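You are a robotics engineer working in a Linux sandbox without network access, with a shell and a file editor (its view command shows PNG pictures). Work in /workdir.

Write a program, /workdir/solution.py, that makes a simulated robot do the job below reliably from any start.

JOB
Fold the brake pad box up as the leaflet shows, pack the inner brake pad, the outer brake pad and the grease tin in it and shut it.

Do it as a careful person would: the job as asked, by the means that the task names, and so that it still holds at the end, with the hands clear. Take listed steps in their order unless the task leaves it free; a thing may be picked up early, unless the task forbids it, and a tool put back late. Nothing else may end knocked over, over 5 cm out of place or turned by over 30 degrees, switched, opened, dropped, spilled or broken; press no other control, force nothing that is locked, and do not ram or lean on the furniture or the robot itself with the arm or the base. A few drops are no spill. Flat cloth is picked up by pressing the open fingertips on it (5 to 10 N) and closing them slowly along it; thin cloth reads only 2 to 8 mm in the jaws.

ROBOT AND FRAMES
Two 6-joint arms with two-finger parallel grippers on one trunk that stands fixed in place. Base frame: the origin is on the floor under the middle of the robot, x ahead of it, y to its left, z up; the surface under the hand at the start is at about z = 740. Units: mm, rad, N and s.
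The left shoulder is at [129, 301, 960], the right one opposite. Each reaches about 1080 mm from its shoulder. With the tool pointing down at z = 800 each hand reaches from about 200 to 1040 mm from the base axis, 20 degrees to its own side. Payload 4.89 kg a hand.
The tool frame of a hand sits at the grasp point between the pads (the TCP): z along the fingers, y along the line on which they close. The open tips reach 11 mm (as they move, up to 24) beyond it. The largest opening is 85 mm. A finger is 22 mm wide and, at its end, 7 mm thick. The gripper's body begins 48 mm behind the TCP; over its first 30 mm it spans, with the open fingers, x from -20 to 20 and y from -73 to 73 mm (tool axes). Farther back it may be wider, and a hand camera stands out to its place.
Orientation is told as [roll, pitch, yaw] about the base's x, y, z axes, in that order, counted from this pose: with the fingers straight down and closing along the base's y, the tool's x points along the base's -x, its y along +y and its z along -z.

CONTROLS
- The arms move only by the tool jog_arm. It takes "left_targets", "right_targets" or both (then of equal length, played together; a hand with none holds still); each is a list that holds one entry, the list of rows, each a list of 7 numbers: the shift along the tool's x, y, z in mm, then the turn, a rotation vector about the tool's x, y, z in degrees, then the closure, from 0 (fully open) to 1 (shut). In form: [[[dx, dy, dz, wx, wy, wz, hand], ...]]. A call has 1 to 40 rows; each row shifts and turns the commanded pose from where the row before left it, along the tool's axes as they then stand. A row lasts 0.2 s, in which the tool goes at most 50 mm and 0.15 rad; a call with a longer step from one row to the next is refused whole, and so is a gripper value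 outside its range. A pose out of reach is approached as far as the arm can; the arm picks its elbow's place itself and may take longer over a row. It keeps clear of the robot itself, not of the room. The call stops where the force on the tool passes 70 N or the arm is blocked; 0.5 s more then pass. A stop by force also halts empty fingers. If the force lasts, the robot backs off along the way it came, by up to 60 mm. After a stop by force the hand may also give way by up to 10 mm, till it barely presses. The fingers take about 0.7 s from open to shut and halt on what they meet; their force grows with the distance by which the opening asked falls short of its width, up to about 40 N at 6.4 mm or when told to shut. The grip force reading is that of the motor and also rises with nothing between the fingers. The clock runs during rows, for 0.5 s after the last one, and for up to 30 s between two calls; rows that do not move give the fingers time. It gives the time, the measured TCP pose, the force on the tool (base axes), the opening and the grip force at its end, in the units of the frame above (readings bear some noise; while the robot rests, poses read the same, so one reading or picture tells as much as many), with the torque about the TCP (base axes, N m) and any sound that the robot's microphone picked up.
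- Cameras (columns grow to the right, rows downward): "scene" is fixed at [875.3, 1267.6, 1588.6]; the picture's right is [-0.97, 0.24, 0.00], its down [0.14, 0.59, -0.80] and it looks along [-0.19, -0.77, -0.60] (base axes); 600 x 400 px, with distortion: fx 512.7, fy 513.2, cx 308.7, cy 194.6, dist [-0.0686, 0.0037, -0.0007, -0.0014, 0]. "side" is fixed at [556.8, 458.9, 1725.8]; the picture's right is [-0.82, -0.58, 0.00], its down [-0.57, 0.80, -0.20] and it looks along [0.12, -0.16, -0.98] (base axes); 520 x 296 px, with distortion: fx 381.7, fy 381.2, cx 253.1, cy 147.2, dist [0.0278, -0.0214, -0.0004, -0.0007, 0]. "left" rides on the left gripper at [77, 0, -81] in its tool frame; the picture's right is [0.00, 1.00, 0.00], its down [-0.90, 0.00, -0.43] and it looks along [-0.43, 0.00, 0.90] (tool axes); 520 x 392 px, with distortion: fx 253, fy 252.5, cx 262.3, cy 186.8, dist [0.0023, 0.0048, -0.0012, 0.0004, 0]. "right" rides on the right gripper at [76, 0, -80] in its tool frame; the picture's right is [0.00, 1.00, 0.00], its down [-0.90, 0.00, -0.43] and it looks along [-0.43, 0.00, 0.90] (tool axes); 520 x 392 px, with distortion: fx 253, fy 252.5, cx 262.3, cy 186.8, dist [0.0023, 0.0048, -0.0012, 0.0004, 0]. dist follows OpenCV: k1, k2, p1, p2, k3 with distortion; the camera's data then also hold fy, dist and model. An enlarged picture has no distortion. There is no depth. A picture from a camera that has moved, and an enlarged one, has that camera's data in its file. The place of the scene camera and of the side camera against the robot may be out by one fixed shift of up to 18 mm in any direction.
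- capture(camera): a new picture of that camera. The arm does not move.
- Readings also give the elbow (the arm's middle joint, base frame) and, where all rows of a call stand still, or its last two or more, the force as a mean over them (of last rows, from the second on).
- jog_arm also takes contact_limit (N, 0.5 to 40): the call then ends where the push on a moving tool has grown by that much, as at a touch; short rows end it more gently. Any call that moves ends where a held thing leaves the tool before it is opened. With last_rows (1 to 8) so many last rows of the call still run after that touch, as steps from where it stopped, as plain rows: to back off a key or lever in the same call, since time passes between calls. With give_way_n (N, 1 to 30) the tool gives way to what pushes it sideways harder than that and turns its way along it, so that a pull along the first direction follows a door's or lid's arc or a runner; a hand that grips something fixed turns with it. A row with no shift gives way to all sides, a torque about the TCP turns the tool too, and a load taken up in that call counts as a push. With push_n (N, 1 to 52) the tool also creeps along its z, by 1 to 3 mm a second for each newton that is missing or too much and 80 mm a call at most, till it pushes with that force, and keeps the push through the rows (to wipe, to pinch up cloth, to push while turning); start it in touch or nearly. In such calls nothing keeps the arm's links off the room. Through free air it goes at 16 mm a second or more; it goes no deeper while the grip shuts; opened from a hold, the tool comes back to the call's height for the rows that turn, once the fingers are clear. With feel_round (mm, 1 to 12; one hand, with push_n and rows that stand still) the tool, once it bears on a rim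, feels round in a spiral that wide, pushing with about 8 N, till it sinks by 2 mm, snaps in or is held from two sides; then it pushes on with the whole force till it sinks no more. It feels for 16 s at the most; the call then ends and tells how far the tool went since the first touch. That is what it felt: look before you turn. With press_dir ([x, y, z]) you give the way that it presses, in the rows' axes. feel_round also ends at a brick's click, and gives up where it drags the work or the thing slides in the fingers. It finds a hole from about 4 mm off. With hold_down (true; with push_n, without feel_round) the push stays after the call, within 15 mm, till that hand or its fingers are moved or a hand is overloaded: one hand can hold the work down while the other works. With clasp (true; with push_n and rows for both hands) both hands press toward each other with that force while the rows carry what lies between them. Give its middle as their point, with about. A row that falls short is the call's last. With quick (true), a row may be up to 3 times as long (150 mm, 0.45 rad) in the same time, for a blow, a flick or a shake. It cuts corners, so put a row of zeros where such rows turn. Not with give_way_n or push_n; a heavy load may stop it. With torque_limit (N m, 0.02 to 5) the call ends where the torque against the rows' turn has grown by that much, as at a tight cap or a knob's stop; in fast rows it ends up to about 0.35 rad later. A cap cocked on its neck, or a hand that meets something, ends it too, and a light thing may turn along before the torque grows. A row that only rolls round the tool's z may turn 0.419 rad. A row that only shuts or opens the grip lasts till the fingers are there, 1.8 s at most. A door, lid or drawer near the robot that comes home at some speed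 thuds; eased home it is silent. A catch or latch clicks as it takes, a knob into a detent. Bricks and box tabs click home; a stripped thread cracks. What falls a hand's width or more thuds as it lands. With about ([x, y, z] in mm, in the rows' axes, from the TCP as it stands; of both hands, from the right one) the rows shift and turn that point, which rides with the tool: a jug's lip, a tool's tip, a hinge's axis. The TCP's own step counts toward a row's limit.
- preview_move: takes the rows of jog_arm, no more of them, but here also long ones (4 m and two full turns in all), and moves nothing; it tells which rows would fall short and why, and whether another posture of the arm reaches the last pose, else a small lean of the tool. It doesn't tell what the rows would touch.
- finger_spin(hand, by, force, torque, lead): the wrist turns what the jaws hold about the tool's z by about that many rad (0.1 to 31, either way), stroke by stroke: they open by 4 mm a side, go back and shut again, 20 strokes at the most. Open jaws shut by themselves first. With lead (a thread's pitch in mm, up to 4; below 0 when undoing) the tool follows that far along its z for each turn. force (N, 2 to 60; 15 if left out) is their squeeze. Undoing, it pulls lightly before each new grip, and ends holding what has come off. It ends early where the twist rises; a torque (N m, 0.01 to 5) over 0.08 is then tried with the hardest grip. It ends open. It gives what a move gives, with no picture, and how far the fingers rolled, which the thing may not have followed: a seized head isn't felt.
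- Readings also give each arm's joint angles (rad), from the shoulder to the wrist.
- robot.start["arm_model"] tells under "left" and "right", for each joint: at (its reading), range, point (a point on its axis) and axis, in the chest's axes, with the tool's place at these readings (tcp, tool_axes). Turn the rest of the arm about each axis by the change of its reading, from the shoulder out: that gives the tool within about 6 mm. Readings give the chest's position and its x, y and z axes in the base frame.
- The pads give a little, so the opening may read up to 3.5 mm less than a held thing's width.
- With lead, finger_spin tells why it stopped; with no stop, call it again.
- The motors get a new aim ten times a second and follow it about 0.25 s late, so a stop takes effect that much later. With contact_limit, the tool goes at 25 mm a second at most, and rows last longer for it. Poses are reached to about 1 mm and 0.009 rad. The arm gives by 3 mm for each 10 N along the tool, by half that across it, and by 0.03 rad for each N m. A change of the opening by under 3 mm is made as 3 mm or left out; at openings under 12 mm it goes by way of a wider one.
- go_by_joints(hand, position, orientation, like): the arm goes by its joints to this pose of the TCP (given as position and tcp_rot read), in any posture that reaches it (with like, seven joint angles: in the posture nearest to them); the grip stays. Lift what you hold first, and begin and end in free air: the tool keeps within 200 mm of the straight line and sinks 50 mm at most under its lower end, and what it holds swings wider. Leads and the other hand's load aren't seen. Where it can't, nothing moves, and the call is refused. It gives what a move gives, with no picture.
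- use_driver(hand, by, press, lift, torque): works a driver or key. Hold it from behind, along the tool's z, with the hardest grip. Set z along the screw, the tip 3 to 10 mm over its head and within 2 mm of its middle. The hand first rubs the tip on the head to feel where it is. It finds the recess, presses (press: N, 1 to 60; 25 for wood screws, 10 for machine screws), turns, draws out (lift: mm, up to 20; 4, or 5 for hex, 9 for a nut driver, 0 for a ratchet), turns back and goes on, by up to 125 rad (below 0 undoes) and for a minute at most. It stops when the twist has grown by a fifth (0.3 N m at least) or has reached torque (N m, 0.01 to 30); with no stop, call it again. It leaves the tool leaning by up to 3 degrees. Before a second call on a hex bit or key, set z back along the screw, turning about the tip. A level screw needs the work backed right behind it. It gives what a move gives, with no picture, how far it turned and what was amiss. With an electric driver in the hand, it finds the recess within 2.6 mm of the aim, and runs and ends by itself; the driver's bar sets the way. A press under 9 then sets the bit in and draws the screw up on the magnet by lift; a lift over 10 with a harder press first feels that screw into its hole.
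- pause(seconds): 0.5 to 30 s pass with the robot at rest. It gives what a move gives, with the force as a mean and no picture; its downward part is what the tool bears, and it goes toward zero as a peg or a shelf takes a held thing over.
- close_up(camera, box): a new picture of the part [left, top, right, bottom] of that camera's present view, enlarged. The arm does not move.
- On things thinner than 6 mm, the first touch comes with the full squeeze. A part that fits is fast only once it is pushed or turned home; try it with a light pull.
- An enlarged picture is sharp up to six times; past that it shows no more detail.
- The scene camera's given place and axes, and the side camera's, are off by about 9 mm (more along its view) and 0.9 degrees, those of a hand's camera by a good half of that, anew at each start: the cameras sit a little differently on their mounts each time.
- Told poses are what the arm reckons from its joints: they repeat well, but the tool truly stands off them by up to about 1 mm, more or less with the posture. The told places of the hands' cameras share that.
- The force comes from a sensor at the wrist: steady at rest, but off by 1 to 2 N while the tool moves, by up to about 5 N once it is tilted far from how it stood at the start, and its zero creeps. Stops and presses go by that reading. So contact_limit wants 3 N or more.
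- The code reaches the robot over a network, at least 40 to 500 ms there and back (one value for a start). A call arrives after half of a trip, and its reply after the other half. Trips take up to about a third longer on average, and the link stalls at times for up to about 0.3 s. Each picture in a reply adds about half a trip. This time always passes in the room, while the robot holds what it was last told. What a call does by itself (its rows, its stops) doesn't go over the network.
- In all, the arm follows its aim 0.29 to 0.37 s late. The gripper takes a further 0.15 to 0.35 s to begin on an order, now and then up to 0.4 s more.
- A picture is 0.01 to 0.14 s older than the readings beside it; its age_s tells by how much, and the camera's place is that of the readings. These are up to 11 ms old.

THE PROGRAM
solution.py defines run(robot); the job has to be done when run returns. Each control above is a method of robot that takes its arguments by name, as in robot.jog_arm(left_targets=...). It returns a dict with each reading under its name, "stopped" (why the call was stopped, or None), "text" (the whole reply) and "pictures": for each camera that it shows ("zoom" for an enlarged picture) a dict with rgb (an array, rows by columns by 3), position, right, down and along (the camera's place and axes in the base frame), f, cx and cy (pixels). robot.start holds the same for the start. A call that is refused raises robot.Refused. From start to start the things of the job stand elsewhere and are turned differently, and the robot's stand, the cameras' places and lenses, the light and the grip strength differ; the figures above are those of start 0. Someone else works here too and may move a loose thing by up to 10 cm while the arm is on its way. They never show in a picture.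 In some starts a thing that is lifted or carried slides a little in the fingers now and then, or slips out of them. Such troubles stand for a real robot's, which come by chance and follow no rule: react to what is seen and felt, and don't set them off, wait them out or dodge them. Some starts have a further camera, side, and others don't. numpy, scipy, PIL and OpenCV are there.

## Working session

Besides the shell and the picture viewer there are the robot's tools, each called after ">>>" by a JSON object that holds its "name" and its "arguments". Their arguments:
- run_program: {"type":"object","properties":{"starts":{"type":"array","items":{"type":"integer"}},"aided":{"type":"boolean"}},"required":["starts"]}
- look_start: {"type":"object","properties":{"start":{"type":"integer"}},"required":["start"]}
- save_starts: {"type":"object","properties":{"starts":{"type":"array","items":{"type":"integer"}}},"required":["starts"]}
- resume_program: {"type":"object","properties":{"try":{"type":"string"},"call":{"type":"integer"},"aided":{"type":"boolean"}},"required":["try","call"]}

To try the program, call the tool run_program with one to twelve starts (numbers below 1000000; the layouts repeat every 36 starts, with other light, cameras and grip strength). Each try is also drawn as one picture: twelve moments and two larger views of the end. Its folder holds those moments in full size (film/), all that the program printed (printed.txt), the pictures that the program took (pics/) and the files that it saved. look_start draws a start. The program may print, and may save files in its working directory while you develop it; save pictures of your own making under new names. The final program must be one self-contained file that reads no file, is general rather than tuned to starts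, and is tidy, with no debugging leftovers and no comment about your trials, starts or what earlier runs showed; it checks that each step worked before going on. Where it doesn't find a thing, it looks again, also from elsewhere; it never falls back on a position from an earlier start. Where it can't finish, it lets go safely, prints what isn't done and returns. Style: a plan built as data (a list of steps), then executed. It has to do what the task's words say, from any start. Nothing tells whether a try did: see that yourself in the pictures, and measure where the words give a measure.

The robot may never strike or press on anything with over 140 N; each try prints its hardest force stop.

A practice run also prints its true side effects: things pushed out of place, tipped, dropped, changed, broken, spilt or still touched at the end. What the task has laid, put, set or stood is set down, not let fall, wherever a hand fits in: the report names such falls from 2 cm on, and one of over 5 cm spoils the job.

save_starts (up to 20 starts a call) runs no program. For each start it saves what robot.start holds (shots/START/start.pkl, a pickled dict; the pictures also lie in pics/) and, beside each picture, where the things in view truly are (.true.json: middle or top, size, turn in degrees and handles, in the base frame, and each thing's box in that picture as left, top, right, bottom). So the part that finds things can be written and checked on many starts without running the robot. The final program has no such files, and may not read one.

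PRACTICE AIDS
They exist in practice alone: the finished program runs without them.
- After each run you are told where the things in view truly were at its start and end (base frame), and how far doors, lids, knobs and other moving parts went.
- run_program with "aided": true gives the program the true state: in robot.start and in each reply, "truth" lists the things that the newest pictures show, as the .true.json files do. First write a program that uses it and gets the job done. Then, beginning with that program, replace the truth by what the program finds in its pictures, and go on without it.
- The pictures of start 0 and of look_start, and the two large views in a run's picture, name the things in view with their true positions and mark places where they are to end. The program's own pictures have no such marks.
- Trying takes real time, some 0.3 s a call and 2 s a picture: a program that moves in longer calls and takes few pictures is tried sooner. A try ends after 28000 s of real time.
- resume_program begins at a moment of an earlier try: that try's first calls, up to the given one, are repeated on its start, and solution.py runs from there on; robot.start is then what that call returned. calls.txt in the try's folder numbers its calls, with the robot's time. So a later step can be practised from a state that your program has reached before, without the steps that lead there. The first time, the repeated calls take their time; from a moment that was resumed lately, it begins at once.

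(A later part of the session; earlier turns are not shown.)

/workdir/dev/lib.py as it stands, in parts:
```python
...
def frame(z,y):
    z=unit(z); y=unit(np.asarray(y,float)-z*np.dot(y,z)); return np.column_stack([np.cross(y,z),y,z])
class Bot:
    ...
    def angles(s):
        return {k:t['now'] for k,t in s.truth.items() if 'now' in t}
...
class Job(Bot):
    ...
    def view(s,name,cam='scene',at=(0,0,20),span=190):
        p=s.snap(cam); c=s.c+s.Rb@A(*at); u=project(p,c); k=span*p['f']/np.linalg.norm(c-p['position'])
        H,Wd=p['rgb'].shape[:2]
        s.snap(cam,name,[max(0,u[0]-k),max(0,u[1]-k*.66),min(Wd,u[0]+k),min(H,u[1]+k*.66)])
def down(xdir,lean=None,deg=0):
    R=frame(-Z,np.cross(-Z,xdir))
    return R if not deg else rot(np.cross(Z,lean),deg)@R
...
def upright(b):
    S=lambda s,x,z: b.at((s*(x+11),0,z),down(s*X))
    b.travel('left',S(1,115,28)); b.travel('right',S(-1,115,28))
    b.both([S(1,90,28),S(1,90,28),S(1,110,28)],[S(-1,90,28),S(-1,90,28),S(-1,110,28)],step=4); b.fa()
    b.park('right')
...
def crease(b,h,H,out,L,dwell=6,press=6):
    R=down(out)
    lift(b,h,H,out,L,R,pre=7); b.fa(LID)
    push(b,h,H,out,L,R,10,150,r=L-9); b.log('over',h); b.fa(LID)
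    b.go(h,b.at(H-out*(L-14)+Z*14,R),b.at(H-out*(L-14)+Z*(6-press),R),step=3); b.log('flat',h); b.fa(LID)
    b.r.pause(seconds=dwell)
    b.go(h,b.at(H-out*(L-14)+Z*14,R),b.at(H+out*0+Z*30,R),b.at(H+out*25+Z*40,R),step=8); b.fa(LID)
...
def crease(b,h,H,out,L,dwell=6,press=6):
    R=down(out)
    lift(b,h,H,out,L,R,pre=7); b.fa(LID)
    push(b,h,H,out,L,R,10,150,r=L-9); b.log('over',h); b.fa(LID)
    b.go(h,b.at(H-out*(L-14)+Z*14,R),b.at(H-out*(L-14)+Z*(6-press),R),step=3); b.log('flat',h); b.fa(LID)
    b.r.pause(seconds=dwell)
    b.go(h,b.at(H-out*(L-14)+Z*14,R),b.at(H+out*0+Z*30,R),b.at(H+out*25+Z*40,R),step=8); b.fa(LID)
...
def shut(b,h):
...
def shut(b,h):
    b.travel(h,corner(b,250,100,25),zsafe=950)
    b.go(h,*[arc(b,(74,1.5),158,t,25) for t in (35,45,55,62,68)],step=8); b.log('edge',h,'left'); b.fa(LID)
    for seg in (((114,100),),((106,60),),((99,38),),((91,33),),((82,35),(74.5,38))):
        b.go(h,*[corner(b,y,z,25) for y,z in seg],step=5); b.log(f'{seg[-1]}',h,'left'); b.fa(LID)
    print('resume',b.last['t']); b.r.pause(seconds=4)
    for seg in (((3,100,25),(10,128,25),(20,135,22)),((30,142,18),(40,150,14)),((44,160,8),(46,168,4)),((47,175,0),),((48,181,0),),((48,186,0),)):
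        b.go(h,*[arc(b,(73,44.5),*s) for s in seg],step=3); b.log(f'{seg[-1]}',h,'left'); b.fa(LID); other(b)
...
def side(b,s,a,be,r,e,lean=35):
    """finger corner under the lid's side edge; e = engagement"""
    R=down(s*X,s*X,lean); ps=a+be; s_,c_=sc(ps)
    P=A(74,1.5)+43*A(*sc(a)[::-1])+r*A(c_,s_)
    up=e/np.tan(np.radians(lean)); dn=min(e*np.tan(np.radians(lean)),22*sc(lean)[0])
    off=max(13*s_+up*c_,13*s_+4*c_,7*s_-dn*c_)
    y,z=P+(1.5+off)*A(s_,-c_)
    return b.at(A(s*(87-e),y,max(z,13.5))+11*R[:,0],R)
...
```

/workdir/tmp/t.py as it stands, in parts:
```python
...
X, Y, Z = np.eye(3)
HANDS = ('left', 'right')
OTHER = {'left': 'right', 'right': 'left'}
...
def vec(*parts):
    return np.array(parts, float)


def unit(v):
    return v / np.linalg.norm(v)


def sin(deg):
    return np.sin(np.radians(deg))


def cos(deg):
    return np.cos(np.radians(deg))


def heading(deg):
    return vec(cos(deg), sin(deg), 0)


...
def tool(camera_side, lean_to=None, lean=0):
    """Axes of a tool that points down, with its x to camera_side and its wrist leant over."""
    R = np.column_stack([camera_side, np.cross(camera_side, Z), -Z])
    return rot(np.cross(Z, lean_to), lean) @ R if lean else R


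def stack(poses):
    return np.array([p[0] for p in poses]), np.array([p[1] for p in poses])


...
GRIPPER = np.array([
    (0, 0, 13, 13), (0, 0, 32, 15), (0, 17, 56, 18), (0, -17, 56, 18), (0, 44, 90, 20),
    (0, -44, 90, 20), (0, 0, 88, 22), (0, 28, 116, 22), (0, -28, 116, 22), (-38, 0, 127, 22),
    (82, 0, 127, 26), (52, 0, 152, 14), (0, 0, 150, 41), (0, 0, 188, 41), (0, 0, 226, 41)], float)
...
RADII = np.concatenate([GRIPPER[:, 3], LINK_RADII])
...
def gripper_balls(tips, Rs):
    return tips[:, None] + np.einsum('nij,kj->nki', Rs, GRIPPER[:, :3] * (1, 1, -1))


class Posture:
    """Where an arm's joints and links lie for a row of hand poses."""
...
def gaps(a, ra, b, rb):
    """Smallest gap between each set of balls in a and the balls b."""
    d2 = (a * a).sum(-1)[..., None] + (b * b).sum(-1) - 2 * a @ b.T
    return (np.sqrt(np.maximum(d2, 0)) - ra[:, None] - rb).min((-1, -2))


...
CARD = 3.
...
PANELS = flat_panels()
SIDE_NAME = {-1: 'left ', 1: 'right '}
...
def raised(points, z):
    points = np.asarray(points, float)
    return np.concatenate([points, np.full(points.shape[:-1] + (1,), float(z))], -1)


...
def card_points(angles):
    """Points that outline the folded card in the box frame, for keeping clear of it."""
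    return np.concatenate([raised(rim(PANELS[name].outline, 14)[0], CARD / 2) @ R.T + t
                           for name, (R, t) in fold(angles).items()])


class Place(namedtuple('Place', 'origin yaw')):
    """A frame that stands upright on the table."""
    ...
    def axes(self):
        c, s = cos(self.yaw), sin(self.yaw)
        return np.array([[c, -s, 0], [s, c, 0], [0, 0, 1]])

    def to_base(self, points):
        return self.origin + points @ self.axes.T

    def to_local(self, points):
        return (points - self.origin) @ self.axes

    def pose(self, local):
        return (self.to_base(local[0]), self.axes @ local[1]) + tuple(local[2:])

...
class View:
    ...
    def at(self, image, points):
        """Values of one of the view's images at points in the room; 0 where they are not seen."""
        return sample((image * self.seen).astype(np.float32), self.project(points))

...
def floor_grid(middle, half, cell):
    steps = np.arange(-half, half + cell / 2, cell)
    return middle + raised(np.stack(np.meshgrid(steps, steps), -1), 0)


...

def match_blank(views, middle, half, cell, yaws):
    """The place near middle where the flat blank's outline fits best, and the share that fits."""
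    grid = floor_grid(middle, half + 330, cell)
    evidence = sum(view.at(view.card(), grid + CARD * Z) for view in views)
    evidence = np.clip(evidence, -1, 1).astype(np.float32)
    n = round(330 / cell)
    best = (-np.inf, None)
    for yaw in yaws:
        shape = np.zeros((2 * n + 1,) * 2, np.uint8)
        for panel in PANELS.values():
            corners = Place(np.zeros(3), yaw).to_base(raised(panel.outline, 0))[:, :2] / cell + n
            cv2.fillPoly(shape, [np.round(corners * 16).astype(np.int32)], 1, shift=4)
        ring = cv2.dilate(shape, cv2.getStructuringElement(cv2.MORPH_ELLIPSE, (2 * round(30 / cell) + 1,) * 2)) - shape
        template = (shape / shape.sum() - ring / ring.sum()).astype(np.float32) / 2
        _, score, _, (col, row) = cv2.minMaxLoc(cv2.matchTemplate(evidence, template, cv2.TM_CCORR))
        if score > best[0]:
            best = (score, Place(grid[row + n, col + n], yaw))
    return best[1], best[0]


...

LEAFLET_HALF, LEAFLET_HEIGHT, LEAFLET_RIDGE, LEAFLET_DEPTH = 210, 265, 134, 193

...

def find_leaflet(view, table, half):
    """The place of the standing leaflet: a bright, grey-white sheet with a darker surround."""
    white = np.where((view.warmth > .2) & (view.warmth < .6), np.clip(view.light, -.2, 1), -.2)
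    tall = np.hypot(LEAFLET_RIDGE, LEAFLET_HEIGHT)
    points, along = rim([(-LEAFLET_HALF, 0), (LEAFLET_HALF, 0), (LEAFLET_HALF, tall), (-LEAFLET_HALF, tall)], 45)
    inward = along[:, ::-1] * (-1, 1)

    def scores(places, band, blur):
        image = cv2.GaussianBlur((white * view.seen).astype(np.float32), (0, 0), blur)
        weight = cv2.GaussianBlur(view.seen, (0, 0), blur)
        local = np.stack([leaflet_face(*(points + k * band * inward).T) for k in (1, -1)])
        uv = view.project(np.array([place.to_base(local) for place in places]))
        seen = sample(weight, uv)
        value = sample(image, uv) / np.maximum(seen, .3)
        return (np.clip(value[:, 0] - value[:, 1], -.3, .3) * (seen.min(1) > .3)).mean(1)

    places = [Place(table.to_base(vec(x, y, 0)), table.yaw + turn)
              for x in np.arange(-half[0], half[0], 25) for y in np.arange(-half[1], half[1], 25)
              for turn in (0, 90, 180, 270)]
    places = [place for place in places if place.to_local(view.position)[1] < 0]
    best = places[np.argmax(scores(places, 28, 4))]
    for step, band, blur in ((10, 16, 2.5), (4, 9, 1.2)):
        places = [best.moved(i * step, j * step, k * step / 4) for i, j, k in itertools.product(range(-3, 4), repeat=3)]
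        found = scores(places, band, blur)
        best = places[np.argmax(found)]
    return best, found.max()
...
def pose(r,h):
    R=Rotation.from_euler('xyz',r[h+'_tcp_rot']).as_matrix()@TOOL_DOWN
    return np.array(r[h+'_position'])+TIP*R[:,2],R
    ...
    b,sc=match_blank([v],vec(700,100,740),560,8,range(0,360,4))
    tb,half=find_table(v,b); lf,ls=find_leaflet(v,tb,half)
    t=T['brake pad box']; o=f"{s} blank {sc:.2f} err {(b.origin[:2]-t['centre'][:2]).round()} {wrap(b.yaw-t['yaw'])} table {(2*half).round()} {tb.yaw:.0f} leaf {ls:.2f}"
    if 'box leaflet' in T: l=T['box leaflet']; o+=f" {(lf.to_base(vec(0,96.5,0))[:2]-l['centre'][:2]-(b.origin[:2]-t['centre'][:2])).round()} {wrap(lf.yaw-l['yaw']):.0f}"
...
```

```bash
cd /workdir; python3 - <<'EOF'
s=open('src/c_see.py').read()
a=s.index('def match_blank'); b=s.index('LEAFLET_HALF,')
s=s[:a]+'''def match_shape(evidence, outlines, middle, half, cell, yaws):
    """The place near middle where the outlines best cover evidence > 0, and the share that fits."""
    n = round((max(np.linalg.norm(outline, axis=1).max() for outline in outlines) + 40) / cell)
    grid = floor_grid(middle, half + n * cell, cell)
    found = np.clip(evidence(grid), -1, 1).astype(np.float32)
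    brush = cv2.getStructuringElement(cv2.MORPH_ELLIPSE, (2 * round(30 / cell) + 1,) * 2)
    best = (None, -np.inf)
    for yaw in yaws:
        shape = np.zeros((2 * n + 1,) * 2, np.uint8)
        for outline in outlines:
            corners = Place(np.zeros(3), yaw).to_base(raised(outline, 0))[:, :2] / cell + n
            cv2.fillPoly(shape, [np.round(corners * 16).astype(np.int32)], 1, shift=4)
        ring = cv2.dilate(shape, brush) - shape
        template = (shape / shape.sum() - ring / ring.sum()).astype(np.float32) / 2
        _, score, _, (col, row) = cv2.minMaxLoc(cv2.matchTemplate(found, template, cv2.TM_CCORR))
        if score > best[1]:
            best = (Place(grid[row + n, col + n], yaw), score)
    return best


def find_blank(views, middle, half, cell, yaws):
    return match_shape(lambda grid: sum(view.at(view.card(), grid + CARD * Z) for view in views),
                       [panel.outline for panel in PANELS.values()], middle, half, cell, yaws)


TABLE_HALF = vec(465, 352)


def find_table(view, blank):
    blue = np.where((view.warmth < .2) & (view.light > -.5), 1., -.5)
    outline = TABLE_HALF * np.array([(-1, -1), (1, -1), (1, 1), (-1, 1)])
    return match_shape(lambda grid: view.at(blue, grid), [outline], blank.origin, 480, 8, np.arange(0, 180, 1.5))[0]


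'''+s[b:]
s=s.replace('def find_leaflet(view, table, half):','def find_leaflet(view, table):').replace('''              for x in np.arange(-half[0], half[0], 25) for y in np.arange(-half[1], half[1], 25)
''','''              for x, y in itertools.product(*[np.arange(-half, half, 25) for half in TABLE_HALF])
''')
open('src/c_see.py','w').write(s)
s=open('tmp/v1.py').read().replace('match_blank','find_blank').replace('tb,half=find_table(v,b); lf,ls=find_leaflet(v,tb,half)','tb=find_table(v,b); half=TABLE_HALF; lf,ls=find_leaflet(v,tb)').replace("{(2*half).round()}","{tb.origin[:2].round()} {tb.to_local(lf.origin)[:2].round()}")
open('tmp/v1.py','w').write(s)
EOF
cat src/a_base.py src/b_box.py src/c_see.py tmp/v1.py > tmp/t.py; python3 tmp/t.py | sed -e 's/.*table//' | paste - - | cut -c1-200
cat > src/d_folds.py <<'EOF'


# ---------------------------------------------------------------- how each fold is made
# A fold is a list of actions in the box frame. One hand works, the other holds the box down.

FINGER = 11.
NO_PUSH = np.zeros(3)
Move = namedtuple('Move', 'tip R step push', defaults=(8, NO_PUSH))   # push: force put on the card there
Feel = namedtuple('Feel', 'push along')     # settle on that force; the touch tells where the card is
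Press = namedtuple('Press', 'push low high seconds')    # settle on that force at a height within these
Brace = namedtuple('Brace', 'push')         # the holding hand's force from here on
Sweep = namedtuple('Sweep', 'moves')        # moves that give up if something jams
Dwell = namedtuple('Dwell', 'seconds')
Fold = namedtuple('Fold', 'facings actions spots stages')


def either_way(out):
    return [tool(out), tool(-out)]


def raise_edge(hinge, out, length, R, top=50, late=9, force=17, clear=6):
    """Lift a panel that lies flat by pressing a finger's side on its free edge and swinging up."""
    def beside(reach, z):
        return hinge + out * (reach + FINGER) + z * Z
    squeeze = -force * out - 5 * Z
    actions = [Move(beside(length + clear, 12), R), Brace(5 * out - 45 * Z),
               Move(beside(length + clear, 0), R, 4, -4 * Z), Feel(-4 * Z, Z),
               Move(beside(length + 1, 0), R, 4, -4 * Z), Move(beside(length, 0), R, 2, squeeze), Feel(squeeze, out)]
    for t in range(0, top + 1, 2):
        push = -np.interp(t, (8, 28), (force, late)) * (cos(t) * out + 1.3 * sin(t) * Z) - 2 * Z
        actions.append(Move(beside(length * cos(t), length * sin(t)), R, 4, push))
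    return actions + [Move(beside(length + 8, length * sin(top) - 4), R)]


def push_over(hinge, out, length, R, end, radius):
    """Push a panel that stands off the table on to the angle end."""
    def behind(t):
        if t < 90:
            reach, z = length * cos(t) + 1.5 * sin(t), max(2, (radius + 1.5) * sin(t) - (90 - t) / 4)
        else:
            reach, z = radius * cos(t) + 1.5 * sin(t), 1.5 + radius * sin(t) - 1.5 * cos(t)
        return Move(hinge + out * (reach + FINGER) + z * Z, R, 6)
    return [Move(hinge + out * (length + 8 + FINGER) + 3 * Z, R)] + [behind(t) for t in range(10, end + 1, 5)]


def side_fold(s):
    """Card springs back, so the side is creased far past upright."""
    hinge, out = 91.5 * s * X, s * X

    def actions(R, angles):
        lift = raise_edge(hinge, out, 43, R) if angles[SIDE_NAME[s] + 'side'] < 7 else []
        press = -23 * Z - 5 * out
        return lift + push_over(hinge, out, 43, R, 150, 33) + [
            Move(hinge - 20 * out + 13 * Z, R, 3, press), Press(press, 6, 20, 6),
            Move(hinge - 19 * out + 20 * Z, R), Move(hinge + 2 * out + 36 * Z, R), Move(hinge + 25 * out + 45 * Z, R)]
    return Fold(either_way(out), actions, [(-s * x, y) for x in (40, 20) for y in (0, -35, 35)],
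                [{SIDE_NAME[s] + 'side': t} for t in (90, 160)])


def ear_fold(s):
    """Swing in both ears of a side, then stand the side upright again."""
    def actions(R, angles):
        done = [Move(vec(s * 130, 0, 62), R), Brace(-30 * Z)]
        for e, ear in ((-1, 'front ear'), (1, 'back ear')):
            def behind(t, z=None):
                ahead, back = e * cos(t) * Y - s * sin(t) * X, e * sin(t) * Y + s * cos(t) * X
                z = np.interp(t, (50, 95), (7, 24)) if z is None else z
                offset = 35 * ahead + (1.5 + FINGER * abs(cos(t)) + 10 * abs(sin(t))) * back
                return Move(vec(s * 91.5, e * 70.7, z) + offset, R, 12)
            if angles[SIDE_NAME[s] + ear] < 70:
                done += [behind(-85, 62), behind(-85), Sweep([behind(t) for t in range(-80, 161, 10)]), Dwell(1.5),
                         behind(135), behind(110), behind(110, 62)]
        return done + [Move(vec(s * x, 0, z), R, step) for x, z, step in (
            (126, 62, 20), (126, 28, 12), (108, 28, 8), (101, 28, 2), (101, 28, 2), (120, 28, 4), (120, 62, 12))]
    return Fold(either_way(s * X), actions, [(-s * x, y) for x in (40, 20) for y in (0, -25, 25)], [{}])


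def front_fold():
    """Roll the wall top and the inner wall over the ears and seat the tabs in their slots."""
    def actions(R, angles):
        flat = angles['front wall'] + angles['wall top'] + angles['inner wall'] < 12
        done = raise_edge(-117 * Y, -Y, 47, R, top=56, late=6) if flat else []
        done += [Move(vec(0, -183, 30), R), Move(vec(0, -182, 0), R)]
        done += [Move(vec(0, y, z), R, 3) for y, z in (
            (-173, 0), (-167, 8), (-161, 14), (-151, 24), (-136, 38), (-121, 50), (-106, 59), (-89, 63), (-73, 62),
            (-61, 57), (-54, 50), (-33, 49), (-32, 35), (-32, 4))]
        done.append(Brace(10 * Y - 48 * Z))
        done += [Move(vec(0, y, z), R, 1.5, vec(0, -ahead, up)) for y, z, ahead, up in (
            (-36.5, 3.5, 6, 2), (-40, 5.5, 10, 5), (-42.6, 10.3, 19, 3), (-49, 14, 20, 2), (-54.4, 16.6, 21, 4),
            (-55, 15.5, 27, -14), (-55, 9.3, 27, -16))]
        return done + [Dwell(1), Move(vec(0, -48, 9), R, 3), Brace(-30 * Z), Move(vec(0, -44, 60), R),
                       Move(vec(0, -70, 58), R), Move(vec(0, -70, 46), R, 3, -22 * Z), Press(-22 * Z, 43, 49.5, 2),
                       Move(vec(0, -70, 62), R, 4)]
    return Fold(either_way(-Y), actions, [(x, 40) for x in (0, -20, 20, -40, 40)], [{}])


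def wing_fold(s):
    """Crease the wing flat, then ease it back to just past upright so that it slips inside the side."""
    hinge, out = vec(87 * s, 200, 0), s * X

    def actions(R, angles):
        lift = raise_edge(hinge, out, 34.7, R) if angles[SIDE_NAME[s] + 'wing'] < 7 else []
        return lift + push_over(hinge, out, 34.7, R, 150, 25.5) + [
            Move(hinge - 20 * out + 14 * Z, R, 3), Move(hinge - 20 * out + 6.5 * Z, R, 3, -14 * Z),
            Press(-14 * Z, 5, 12, 6)] + [Move(hinge + x * out + z * Z, R, step) for x, z, step in (
                (-20, 14, 8), (0, 30, 8), (20, 46, 8), (-30, 46, 15), (-30, 25, 8), (-12.5, 25, 3), (-12.5, 25, 3),
                (-28, 25, 4), (-28, 50, 12))]
    return Fold(either_way(out), actions, [(-s * x, y) for x in (40, 20) for y in (190, 160, 220)],
                [{SIDE_NAME[s] + 'wing': t} for t in (90, 170)])


def flap_fold():
    """The flap is left springy: its press on the front wall is what keeps the lid shut."""
    def actions(R, angles):
        lift = raise_edge(255 * Y, Y, 34.5, R) if angles['flap'] < 7 else []
        return lift + push_over(255 * Y, Y, 34.5, R, 110, 26) + [Move(vec(0, 305, 32), R, 10)]
    return Fold(either_way(Y), actions, [(x, y) for x in (0, -30, 30) for y in (150, 175)], [{'flap': 110}])


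def lid_lift():
    """Crease the lid on the back wall, which opens a gap under it."""
    def actions(R, angles):
        return raise_edge(117 * Y, Y, 139.5, R, top=54, late=8, force=11, clear=26) + [Move(vec(0, 300, 115), R, 12)]
    return Fold(either_way(Y), actions, [(x, -30) for x in (0, -35, 35)], [{'lid': 50}])


def lid_root(wall):
    return vec(0, 74 + 43 * cos(wall), 1.5 + 43 * sin(wall))


def on_lid(wall, lid, radius, offset=1.5):
    """The point outside the lid at this distance from its crease."""
    t = wall + lid
    return lid_root(wall) + radius * vec(0, cos(t), sin(t)) + offset * vec(0, sin(t), -cos(t))


def back_fold():
    """A leant finger slips under the lid's side edge and swings it up with the back wall."""
    def actions(R, angles):
        s, gap = np.sign(R[0, 0]), max(angles['lid'] + 2 * angles['back wall'], 15)

        def corner(x, y, z, step=5):
            return Move(vec(s * x, y, max(z, 13.5)) + FINGER * R[:, 0], R, step)

        def under(wall, lid, depth):
            t = wall + lid
            _, y, z = on_lid(wall, lid, radius, 1.5 + 13 * sin(t) + max(depth * 1.43 * cos(t), 4 * cos(t)))
            return corner(87 - depth, y, z)
        radius = np.clip(19 / np.tan(np.radians(min(gap, 30))), 40, 80)
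        y = 130 + radius
        return [corner(108, y, 45), Brace(-25 * Z), corner(104, y, 13.5), corner(79, y, 13.5)] + [
            under(*k) for k in ((5, 25, 9), (12, 27, 10), (22, 30, 11), (34, 33, 12), (46, 36, 13), (57, 38, 14),
                                (66, 40, 14))] + [Dwell(5)] + [
            under(*k, 14) for k in ((55, 34), (42, 28), (30, 24))] + [corner(125, 165, 50, 10)]
    return Fold([tool(s * X, s * X, 35) for s in (-1, 1)], actions, [(x, -35) for x in (0, -35, 35)],
                [{'back wall': wall, 'lid': 40} for wall in (30, 68)])


def lid_finger(wall, lid, radius, lean):
    R = tool(Y, Y, lean)
    return Move(on_lid(wall, lid, radius) + FINGER * R[:, 0], R, 4)


def flap_finger(y, z):
    R = tool(-Y, -Y, 9)
    return Move(vec(0, y, z) + FINGER * R[:, 0], R, 8)


# Shutting: one finger swings the lid over while the other waits, then both tuck the flap in.
LID_SWING = [lid_finger(*k) for k in ((50, 27, 30, 25), (62, 30, 30, 25), (75, 32, 30, 25), (88, 34, 31, 25),
                                      (89, 36, 50, 24), (90, 42, 64, 22), (90, 55, 68, 20), (90, 66, 70, 18))]
LID_TUCK = [lid_finger(90, lid, 70 + (lid - 66) / 7, 18) for lid in (66, 67, 68, 69, 70, 71, 72, 74, 77, 80, 81, 81)]
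FLAP_TUCK = [flap_finger(*k) for k in ((-86, 66), (-80, 62), (-75, 58), (-70, 54), (-66, 51), (-63, 49), (-61.5, 48.5),
                                       (-61, 48.5), (-61, 48.5), (-61, 48.5), (-70, 49), (-90, 52))]
FLAP_WAIT = flap_finger(-118, 62)
EOF
cat > src/e_plan.py <<'EOF'


# ---------------------------------------------------------------- choosing hands and places

def moves_of(actions):
    return [move for action in actions
            for move in (action.moves if isinstance(action, Sweep) else [action]) if isinstance(move, Move)]


def key_poses(moves, spacing=35):
    """A thinned list of poses that stands for the moves, with the way in and out from above."""
    kept = [(moves[0].tip + 50 * Z, moves[0].R), (moves[-1].tip + 50 * Z, moves[-1].R)]
    extremes = [pick(moves, key=lambda move: move.tip[i]) for i in range(2) for pick in (min, max)]
    for move in extremes + moves:
        if min(np.linalg.norm(move.tip - tip) for tip, _ in kept) > (5 if any(move is e for e in extremes) else spacing):
            kept.append(move[:2])
    return stack(kept)


class Room:
    """What the arms have to keep clear of: the leaflet, the wall behind it and the loose things."""

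    def __init__(self, table, leaflet):
        self.table, self.leaflet = table, leaflet
        self.things = {}
        back = leaflet.axes[:, 1]
        i = np.argmax(abs(back @ table.axes[:, :2]))
        self.to_wall = table.axes[:, i] * np.sign(back @ table.axes[:, i])
        self.wall = table.origin @ self.to_wall + TABLE_HALF[i]

    def from_leaflet(self, points):
        x, y, z = np.moveaxis(self.leaflet.to_local(points), -1, 0)
        face = unit(vec(-LEAFLET_HEIGHT, LEAFLET_RIDGE))
        before = np.maximum.reduce([face[0] * y + face[1] * z, y - LEAFLET_DEPTH, z - LEAFLET_HEIGHT])
        return np.hypot(np.maximum(before, 0), np.maximum(abs(x) - LEAFLET_HALF, 0))

    def from_table_edge(self, points):
        return (TABLE_HALF - abs(self.table.to_local(points)[..., :2])).min(-1)

    def thing_balls(self, but=()):
        """Centres of balls of radius 25 that cover the things lying on the table."""
        return np.array([thing.to_base(vec(x, 0, 5)) for name, thing in self.things.items() if name not in but
                         for x in ((-32, 0, 32) if 'pad' in name else (0,))] or [np.zeros(3)])

    def margin(self, hand, tips, Rs, but=()):
        """For each pose how many mm the arm has to spare, and the balls that cover it."""
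        arm = Posture(hand, tips, Rs)
        around = np.minimum(self.from_leaflet(arm.balls), self.wall - arm.balls @ self.to_wall) - RADII - 10
        stand = np.maximum(arm.balls[..., 0] - 150, arm.balls[..., 2] - 820) - RADII
        things = self.thing_balls(but)
        low = gaps(arm.balls[:, :12], RADII[:12], things, np.full(len(things), 25.))
        return np.minimum.reduce([arm.slack, around.min(1), stand.min(1), 2 * low + 10]), arm.balls


def between(balls, others):
    """Gap from each of several arms to all of the other arm's poses."""
    return gaps(balls, RADII, others.reshape(-1, 3), np.tile(RADII, len(others)))


HOLD_AXES = [(tool(heading(to + twist), heading(to), lean), lean / 6 + (twist > 0))
             for lean in (12, 21, 30) for to in range(0, 360, 45) for twist in (0, 45, 90, 180, 270, 315)]
ENOUGH = 25


class Chooser:
    """The ways to make one fold from these angles: which hand works, and how the other holds."""

    def __init__(self, fold_, angles):
        self.ways = []
        card = np.concatenate([card_points({**angles, **stage}) for stage in [{}] + fold_.stages])
        card = card[card[:, 2] > 8] if (card[:, 2] > 8).any() else -100 * Z[None]
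        tips, Rs = stack([(vec(x, y, CARD + FINGER * np.hypot(*R[:2, 2])), R)
                          for x, y in fold_.spots for R, _ in HOLD_AXES])
        cost = np.tile([cost for _, cost in HOLD_AXES], len(fold_.spots))
        balls, radii = gripper_balls(tips, Rs), GRIPPER[:, 3]
        free = gaps(balls, radii, card, np.zeros(len(card)))
        for R in fold_.facings:
            actions = fold_.actions(R, angles)
            poses = key_poses(moves_of(actions))
            worker = gripper_balls(*poses).reshape(-1, 3)
            room = np.minimum(3 * free, gaps(balls, radii, worker, np.tile(radii, len(poses[0]))) + 8)
            keep = np.flatnonzero(room > 5)
            keep = keep[np.argsort(cost[keep] - np.minimum(room[keep], ENOUGH), kind='stable')]
            self.ways.append((actions, poses, tips[keep], Rs[keep], cost[keep], room[keep]))

    def best(self, room, place):
        """(margin, working hand, its actions, the holding hand's pose in the box frame)"""
        best, top = (-np.inf, None, None, None), -np.inf
        for (actions, poses, tips, Rs, cost, free), hand in itertools.product(self.ways, HANDS):
            spare, worker = room.margin(hand, *place.pose(poses))
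            limit = min(spare.min(), ENOUGH)
            if limit - 2 <= top:
                continue
            held, holder = room.margin(OTHER[hand], *place.pose((tips, Rs)))
            bound = np.minimum(np.minimum(held, free), limit)
            order = np.argsort(cost - bound, kind='stable')
            for i in range(0, len(order), 24):
                some = order[i:i + 24]
                if bound[some[0]] - cost[some[0]] <= top:
                    break
                margin = np.minimum(bound[some], between(holder[some], worker))
                k = np.argmax(margin - cost[some])
                if margin[k] - cost[some[k]] > top:
                    top, best = margin[k] - cost[some[k]], (margin[k], hand, actions, (tips[some[k]], Rs[some[k]]))
        return best


def shutting_hands(room, place):
    """(margin, the hand that swings the lid) for shutting the box at this place."""
    swing = place.pose(key_poses([lid_finger(25, 20, 45, 25)] + LID_SWING + LID_TUCK))
    tuck = place.pose(key_poses([FLAP_WAIT] + FLAP_TUCK))
    ways = []
    for hand in HANDS:
        (a, swinger), (b, tucker) = room.margin(hand, *swing), room.margin(OTHER[hand], *tuck)
        ways.append((min(a.min(), b.min(), between(swinger, tucker).min() + 5), hand))
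    return max(ways)
EOF
cat > tmp/p1.py <<'EOF'
import pickle,sys,time,collections
sys.path.insert(0,'tmp'); from lay import L
S=pickle.load(open('tmp/scene.pkl','rb'))
SEQ=[('sideL',side_fold(-1),{'left side':95,'left front ear':-44,'left back ear':-44}),('sideR',side_fold(1),{'right side':95,'right front ear':-44,'right back ear':-44}),
('earL',ear_fold(-1),{'left side':92,'left front ear':87,'left back ear':87}),('earR',ear_fold(1),{'right side':92,'right front ear':87,'right back ear':87}),
('front',front_fold(),{'front wall':90,'wall top':90,'inner wall':90}),('wingL',wing_fold(-1),{'left wing':95}),('wingR',wing_fold(1),{'right wing':95}),('flap',flap_fold(),{'flap':57}),('lid',lid_lift(),{'lid':24}),('back',back_fold(),{})]
ang={n:0 for n in PANELS}; CH=[]; t0=time.time()
for n,f,after in SEQ:
    CH.append(Chooser(f,ang)); ang={**ang,**after}; print(n,[(len(w[1][0]),len(w[2])) for w in CH[-1].ways],end=' ')
print(time.time()-t0)
def setup(s):
    b,tb,half,lf=S[s]; t=L[s]['brake pad box']; d=vec(*t['centre'][:2],740)-b[0]
    room=Room(Place(tb[0]+d,tb[1]),Place(lf[0]+d,lf[1]))
    for n in ('inner brake pad','outer brake pad','grease tin'): room.things[n]=Place(vec(*L[s][n]['centre'][:2],740),L[s][n]['yaw'])
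    return room,Place(vec(*t['centre'][:2],740),t['yaw'])
def ev(room,p): return [round(c.best(room,p)[0]) for c in CH]+[round(shutting_hands(room,p)[0])]
if __name__=='__main__':
  for s in range(36):
    room,p=setup(s); t0=time.time(); print(s,p.origin[:2],p.yaw,ev(room,p),round(time.time()-t0,2))
  room,p=setup(23); room.things={}; room.wall=5000; room.leaflet=Place(vec(0,-3000,740),0)
  for c in ((600,-100),(600,100),(560,200),(560,300),(640,250)):
    print(c,[(y,min(m),SEQ[np.argmin(m)][0] if np.argmin(m)<10 else 'shut') for y in range(-180,180,30) for m in [ev(room,Place(vec(*c,740),y))]])
EOF
cat src/[a-e]_*.py tmp/p1.py > tmp/t.py; python3 tmp/t.py
```

```text
 [780. 308.] [ -18. -141.] 45 leaf 0.26 0.4	 [756. 196.] [ -44. -123.] 45 leaf 0.21 0.4
 [836. 196.] [  -2. -142.] 44 leaf 0.28 0.4	 [908.  76.] [  16. -148.] 46 leaf 0.25 0.4
 [788. 124.] [   9. -165.] 45 leaf 0.23 0.4	 [ 732. -324.] [  -9. -135.] 0 leaf 0.20 [-1.  4.] 0 0.4
 [ 740. -244.] [ -8. 152.] 178 leaf 0.29 [-3. -7.] -2 0.4	 [788. 180.] [  11. -128.] 45 leaf 0.18 0.4
 [724. 252.] [   9. -148.] 45 leaf 0.23 0.4	 [ 684. -236.] [ -72. -104.] 0 leaf 0.22 [16.  1.] 1 0.4
 [ 724. -260.] [   8. -164.] 0 leaf 0.25 0.4	 [764. 276.] [   4. -149.] 46 leaf 0.25 0.4
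 [ 700. -260.] [   4. -150.] 0 leaf 0.23 [3. 1.] -0 0.4	 [ 724. -276.] [  -9. -129.] 0 leaf 0.24 [17.  8.] 0 0.4
 [820. 140.] [  86. -128.] 48 leaf 0.15 0.4	 [772. 236.] [  14. -139.] 45 leaf 0.25 0.4
 [788. 236.] [ -11. -140.] 46 leaf 0.13 [1. 3.] -1 0.4	 [764. 164.] [  13. -152.] 45 leaf 0.23 0.4
 [780. 188.] [   1. -153.] 45 leaf 0.26 0.4	 [804. 180.] [ -89. -128.] 44 leaf 0.26 [ 0. -8.] -4 0.4
 [748. 196.] [  11. -151.] 45 leaf 0.23 0.4	 [740. 220.] [ -40. -144.] 45 leaf 0.26 [0. 2.] 0 0.4
 [ 764. -300.] [  48. -149.] 0 leaf 0.28 [ -4. -13.] -2 0.4	 [ 708. -284.] [  -4. -139.] 2 leaf 0.25 [13.  7.] 0 0.4
 [796. 148.] [  20. -153.] 45 leaf 0.25 [12. -8.] -1 0.4	 [788. 148.] [  63. -108.] 45 leaf 0.25 0.4
 [828. 244.] [  11. -146.] 46 leaf 0.23 0.4	 [ 716. -260.] [103. -98.] 0 leaf 0.24 [11. -1.] 0 0.4
 [ 732. -212.] [  93. -149.] 0 leaf 0.22 [-6. -3.] -1 0.4	 [812. 172.] [ -23. -133.] 45 leaf 0.13 0.4
 [724. 260.] [   5. -158.] 42 leaf 0.23 0.4	 [ 764. -292.] [ -42. -156.] 0 leaf 0.22 [-4. -8.] 2 0.4
 [796. 236.] [ -35. -123.] 45 leaf 0.27 0.4	 [996. 436.] [-232.  223.] 134 leaf 0.21 0.4
 [788. 172.] [   6. -157.] 46 leaf 0.26 0.4	 [764. 228.] [ -34. -108.] 45 leaf 0.21 [-7. -7.] -1 0.4
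sideL [(6, 482), (6, 189)] sideR [(6, 444), (6, 153)] earL [(15, 272), (15, 37)] earR [(15, 277), (15, 40)] front [(8, 214), (8, 60)] wingL [(7, 427), (7, 118)] wingR [(7, 410), (7, 107)] flap [(5, 458), (5, 185)] lid [(7, 310), (7, 304)] back [(8, 106), (8, 106)] 0.5579607486724854
0 [580. 357.] 125.0 [23, 25, -37, 25, 25, 25, 20, 25, 25, 25, 14] 0.08
1 [713. 437.] 129.0 [-38, 10, -85, -19, 10, 25, 25, 25, 25, -114, -224] 0.05
2 [721. 379.] 106.0 [-15, 25, -77, 25, 13, 25, 25, 25, 24, 25, -147] 0.06
3 [717.  27.] -20.0 [25, 25, 24, 13, 25, 25, 25, 25, 25, 25, 32] 0.06
4 [597. 137.] -7.0 [25, 25, 25, 23, 25, 25, 25, 25, 25, 25, 32] 0.07
5 [ 679. -114.] 95.0 [25, 25, 25, 25, 13, 25, 25, 25, 25, 25, 0] 0.07
6 [650. -99.] -81.0 [25, 25, 25, 25, 25, 25, 21, -158, -192, 25, -94] 0.08
7 [718. 286.] 132.0 [25, 25, -14, 25, 25, 25, 25, 25, 25, -2, 29] 0.06
8 [616. 322.] 137.0 [25, 25, -8, 25, 25, 25, 25, 25, 25, 14, 29] 0.07
9 [744. -22.] 86.0 [25, 25, 25, 25, -96, 25, 25, 25, 25, 25, -101] 0.08
10 [724. -54.] 91.0 [25, 25, 25, 25, -22, 25, 25, 25, 25, 25, -27] 0.07
11 [678. 478.] 100.0 [-120, 13, -312, -9, 7, -14, 25, 14, -139, 25, -343] 0.05
12 [743. -85.] -94.0 [25, 25, 25, 25, 25, -267, -24, -372, -403, 20, -310] 0.05
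13 [ 845. -110.] 54.0 [25, -149, 25, -210, -117, 25, 25, 25, 25, 25, -125] 0.06
14 [735. 261.] 114.0 [15, 25, -39, 25, 25, 25, 25, 25, 25, 25, 14] 0.07
15 [668. 269.] 145.0 [25, 25, 5, 25, 25, 23, 25, 25, 25, 25, 32] 0.08
16 [695. 360.] -56.0 [25, 17, 25, -51, -173, -342, -391, -320, 12, 23, 19] 0.04
17 [715. 361.] 144.0 [25, 25, -5, 7, 25, 25, 25, 25, 25, -64, -41] 0.06
18 [682. 307.] 142.0 [22, 25, 2, 25, 25, 25, 25, 25, 25, 20, 32] 0.07
19 [687. 287.] 150.0 [25, 25, 5, 25, 25, 25, 25, 25, 25, 25, 32] 0.08
20 [605. 320.] -78.0 [25, 25, 25, -42, 24, 25, -83, -16, 1, 25, -15] 0.05
21 [781. 398.] -20.0 [-99, -26, -153, -54, -431, -642, -580, -561, -98, -132, -206] 0.04
22 [ 742. -148.] 107.0 [25, 25, 25, 25, 0, 25, 25, 25, 25, 25, -63] 0.07
23 [ 624. -117.] 91.0 [25, 25, 25, 25, 19, 25, 25, 25, 25, 25, 16] 0.1
24 [704. 319.] 108.0 [7, 25, -49, 25, 18, 25, 25, 25, 25, 25, 13] 0.06
25 [754. 424.] -28.0 [-72, -33, -117, -63, -433, -647, -615, -590, -133, -177, -194] 0.04
26 [746. 282.] 99.0 [7, 25, -48, 25, 13, 25, 25, 25, 25, 25, -6] 0.06
27 [755. -44.] 86.0 [25, 25, 25, 25, -100, 25, 25, 25, 25, 25, -105] 0.08
28 [753. -58.] 107.0 [25, 25, 25, 25, -137, 25, 25, 25, 25, 25, -139] 0.07
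29 [645. 236.] 124.0 [25, 25, -27, 25, 25, 25, 25, 25, 25, 25, 24] 0.07
30 [705. 416.] 119.0 [-13, 25, -68, 18, 25, 25, 25, 25, 25, 25, -176] 0.06
31 [ 713. -162.] 93.0 [8, 25, 25, 25, 13, 22, 25, 25, 25, 25, -15] 0.07
32 [798. 515.] 113.0 [-401, -317, -506, -344, -303, -21, 25, -23, -315, -279, -594] 0.05
33 [690. 229.] 125.0 [25, 25, -19, 25, 25, 25, 25, 25, 25, 25, 26] 0.07
34 [720. 325.] 162.0 [25, 25, 10, 0, 25, 25, 25, 25, 25, 25, 7] 0.07
35 [614. 292.] -52.0 [25, 25, 25, -25, 25, -36, -76, -12, 25, 25, 25] 0.06
(600, -100) [(-180, 25, 'sideL'), (-150, 25, 'sideL'), (-120, 11, 'wingL'), (-90, -14, 'lid'), (-60, 25, 'sideL'), (-30, 25, 'sideL'), (0, 25, 'sideL'), (30, 25, 'sideL'), (60, 25, 'sideL'), (90, 20, 'shut'), (120, 25, 'sideL'), (150, 25, 'sideL')]
(600, 100) [(-180, 25, 'sideL'), (-150, 25, 'sideL'), (-120, 25, 'sideL'), (-90, -14, 'lid'), (-60, 11, 'wingR'), (-30, 25, 'sideL'), (0, 25, 'sideL'), (30, 25, 'sideL'), (60, 25, 'sideL'), (90, 20, 'shut'), (120, 25, 'sideL'), (150, 25, 'sideL')]
(560, 200) [(-180, 18, 'earL'), (-150, 25, 'sideL'), (-120, 25, 'sideL'), (-90, -11, 'shut'), (-60, 14, 'wingR'), (-30, 4, 'earR'), (0, 23, 'earR'), (30, 25, 'sideL'), (60, -23, 'lid'), (90, -4, 'shut'), (120, 23, 'shut'), (150, 4, 'earL')]
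(560, 300) [(-180, 15, 'earR'), (-150, 25, 'sideL'), (-120, -31, 'shut'), (-90, -35, 'shut'), (-60, -42, 'earR'), (-30, 5, 'wingR'), (0, -6, 'back'), (30, -26, 'wingL'), (60, -36, 'shut'), (90, -34, 'shut'), (120, -42, 'earL'), (150, 8, 'earL')]
(640, 250) [(-180, 13, 'earR'), (-150, 25, 'sideL'), (-120, -74, 'shut'), (-90, -61, 'shut'), (-60, -37, 'earR'), (-30, -22, 'wingL'), (0, 5, 'wingL'), (30, 20, 'wingL'), (60, -30, 'shut'), (90, -26, 'shut'), (120, -37, 'earL'), (150, 9, 'earL')]
```

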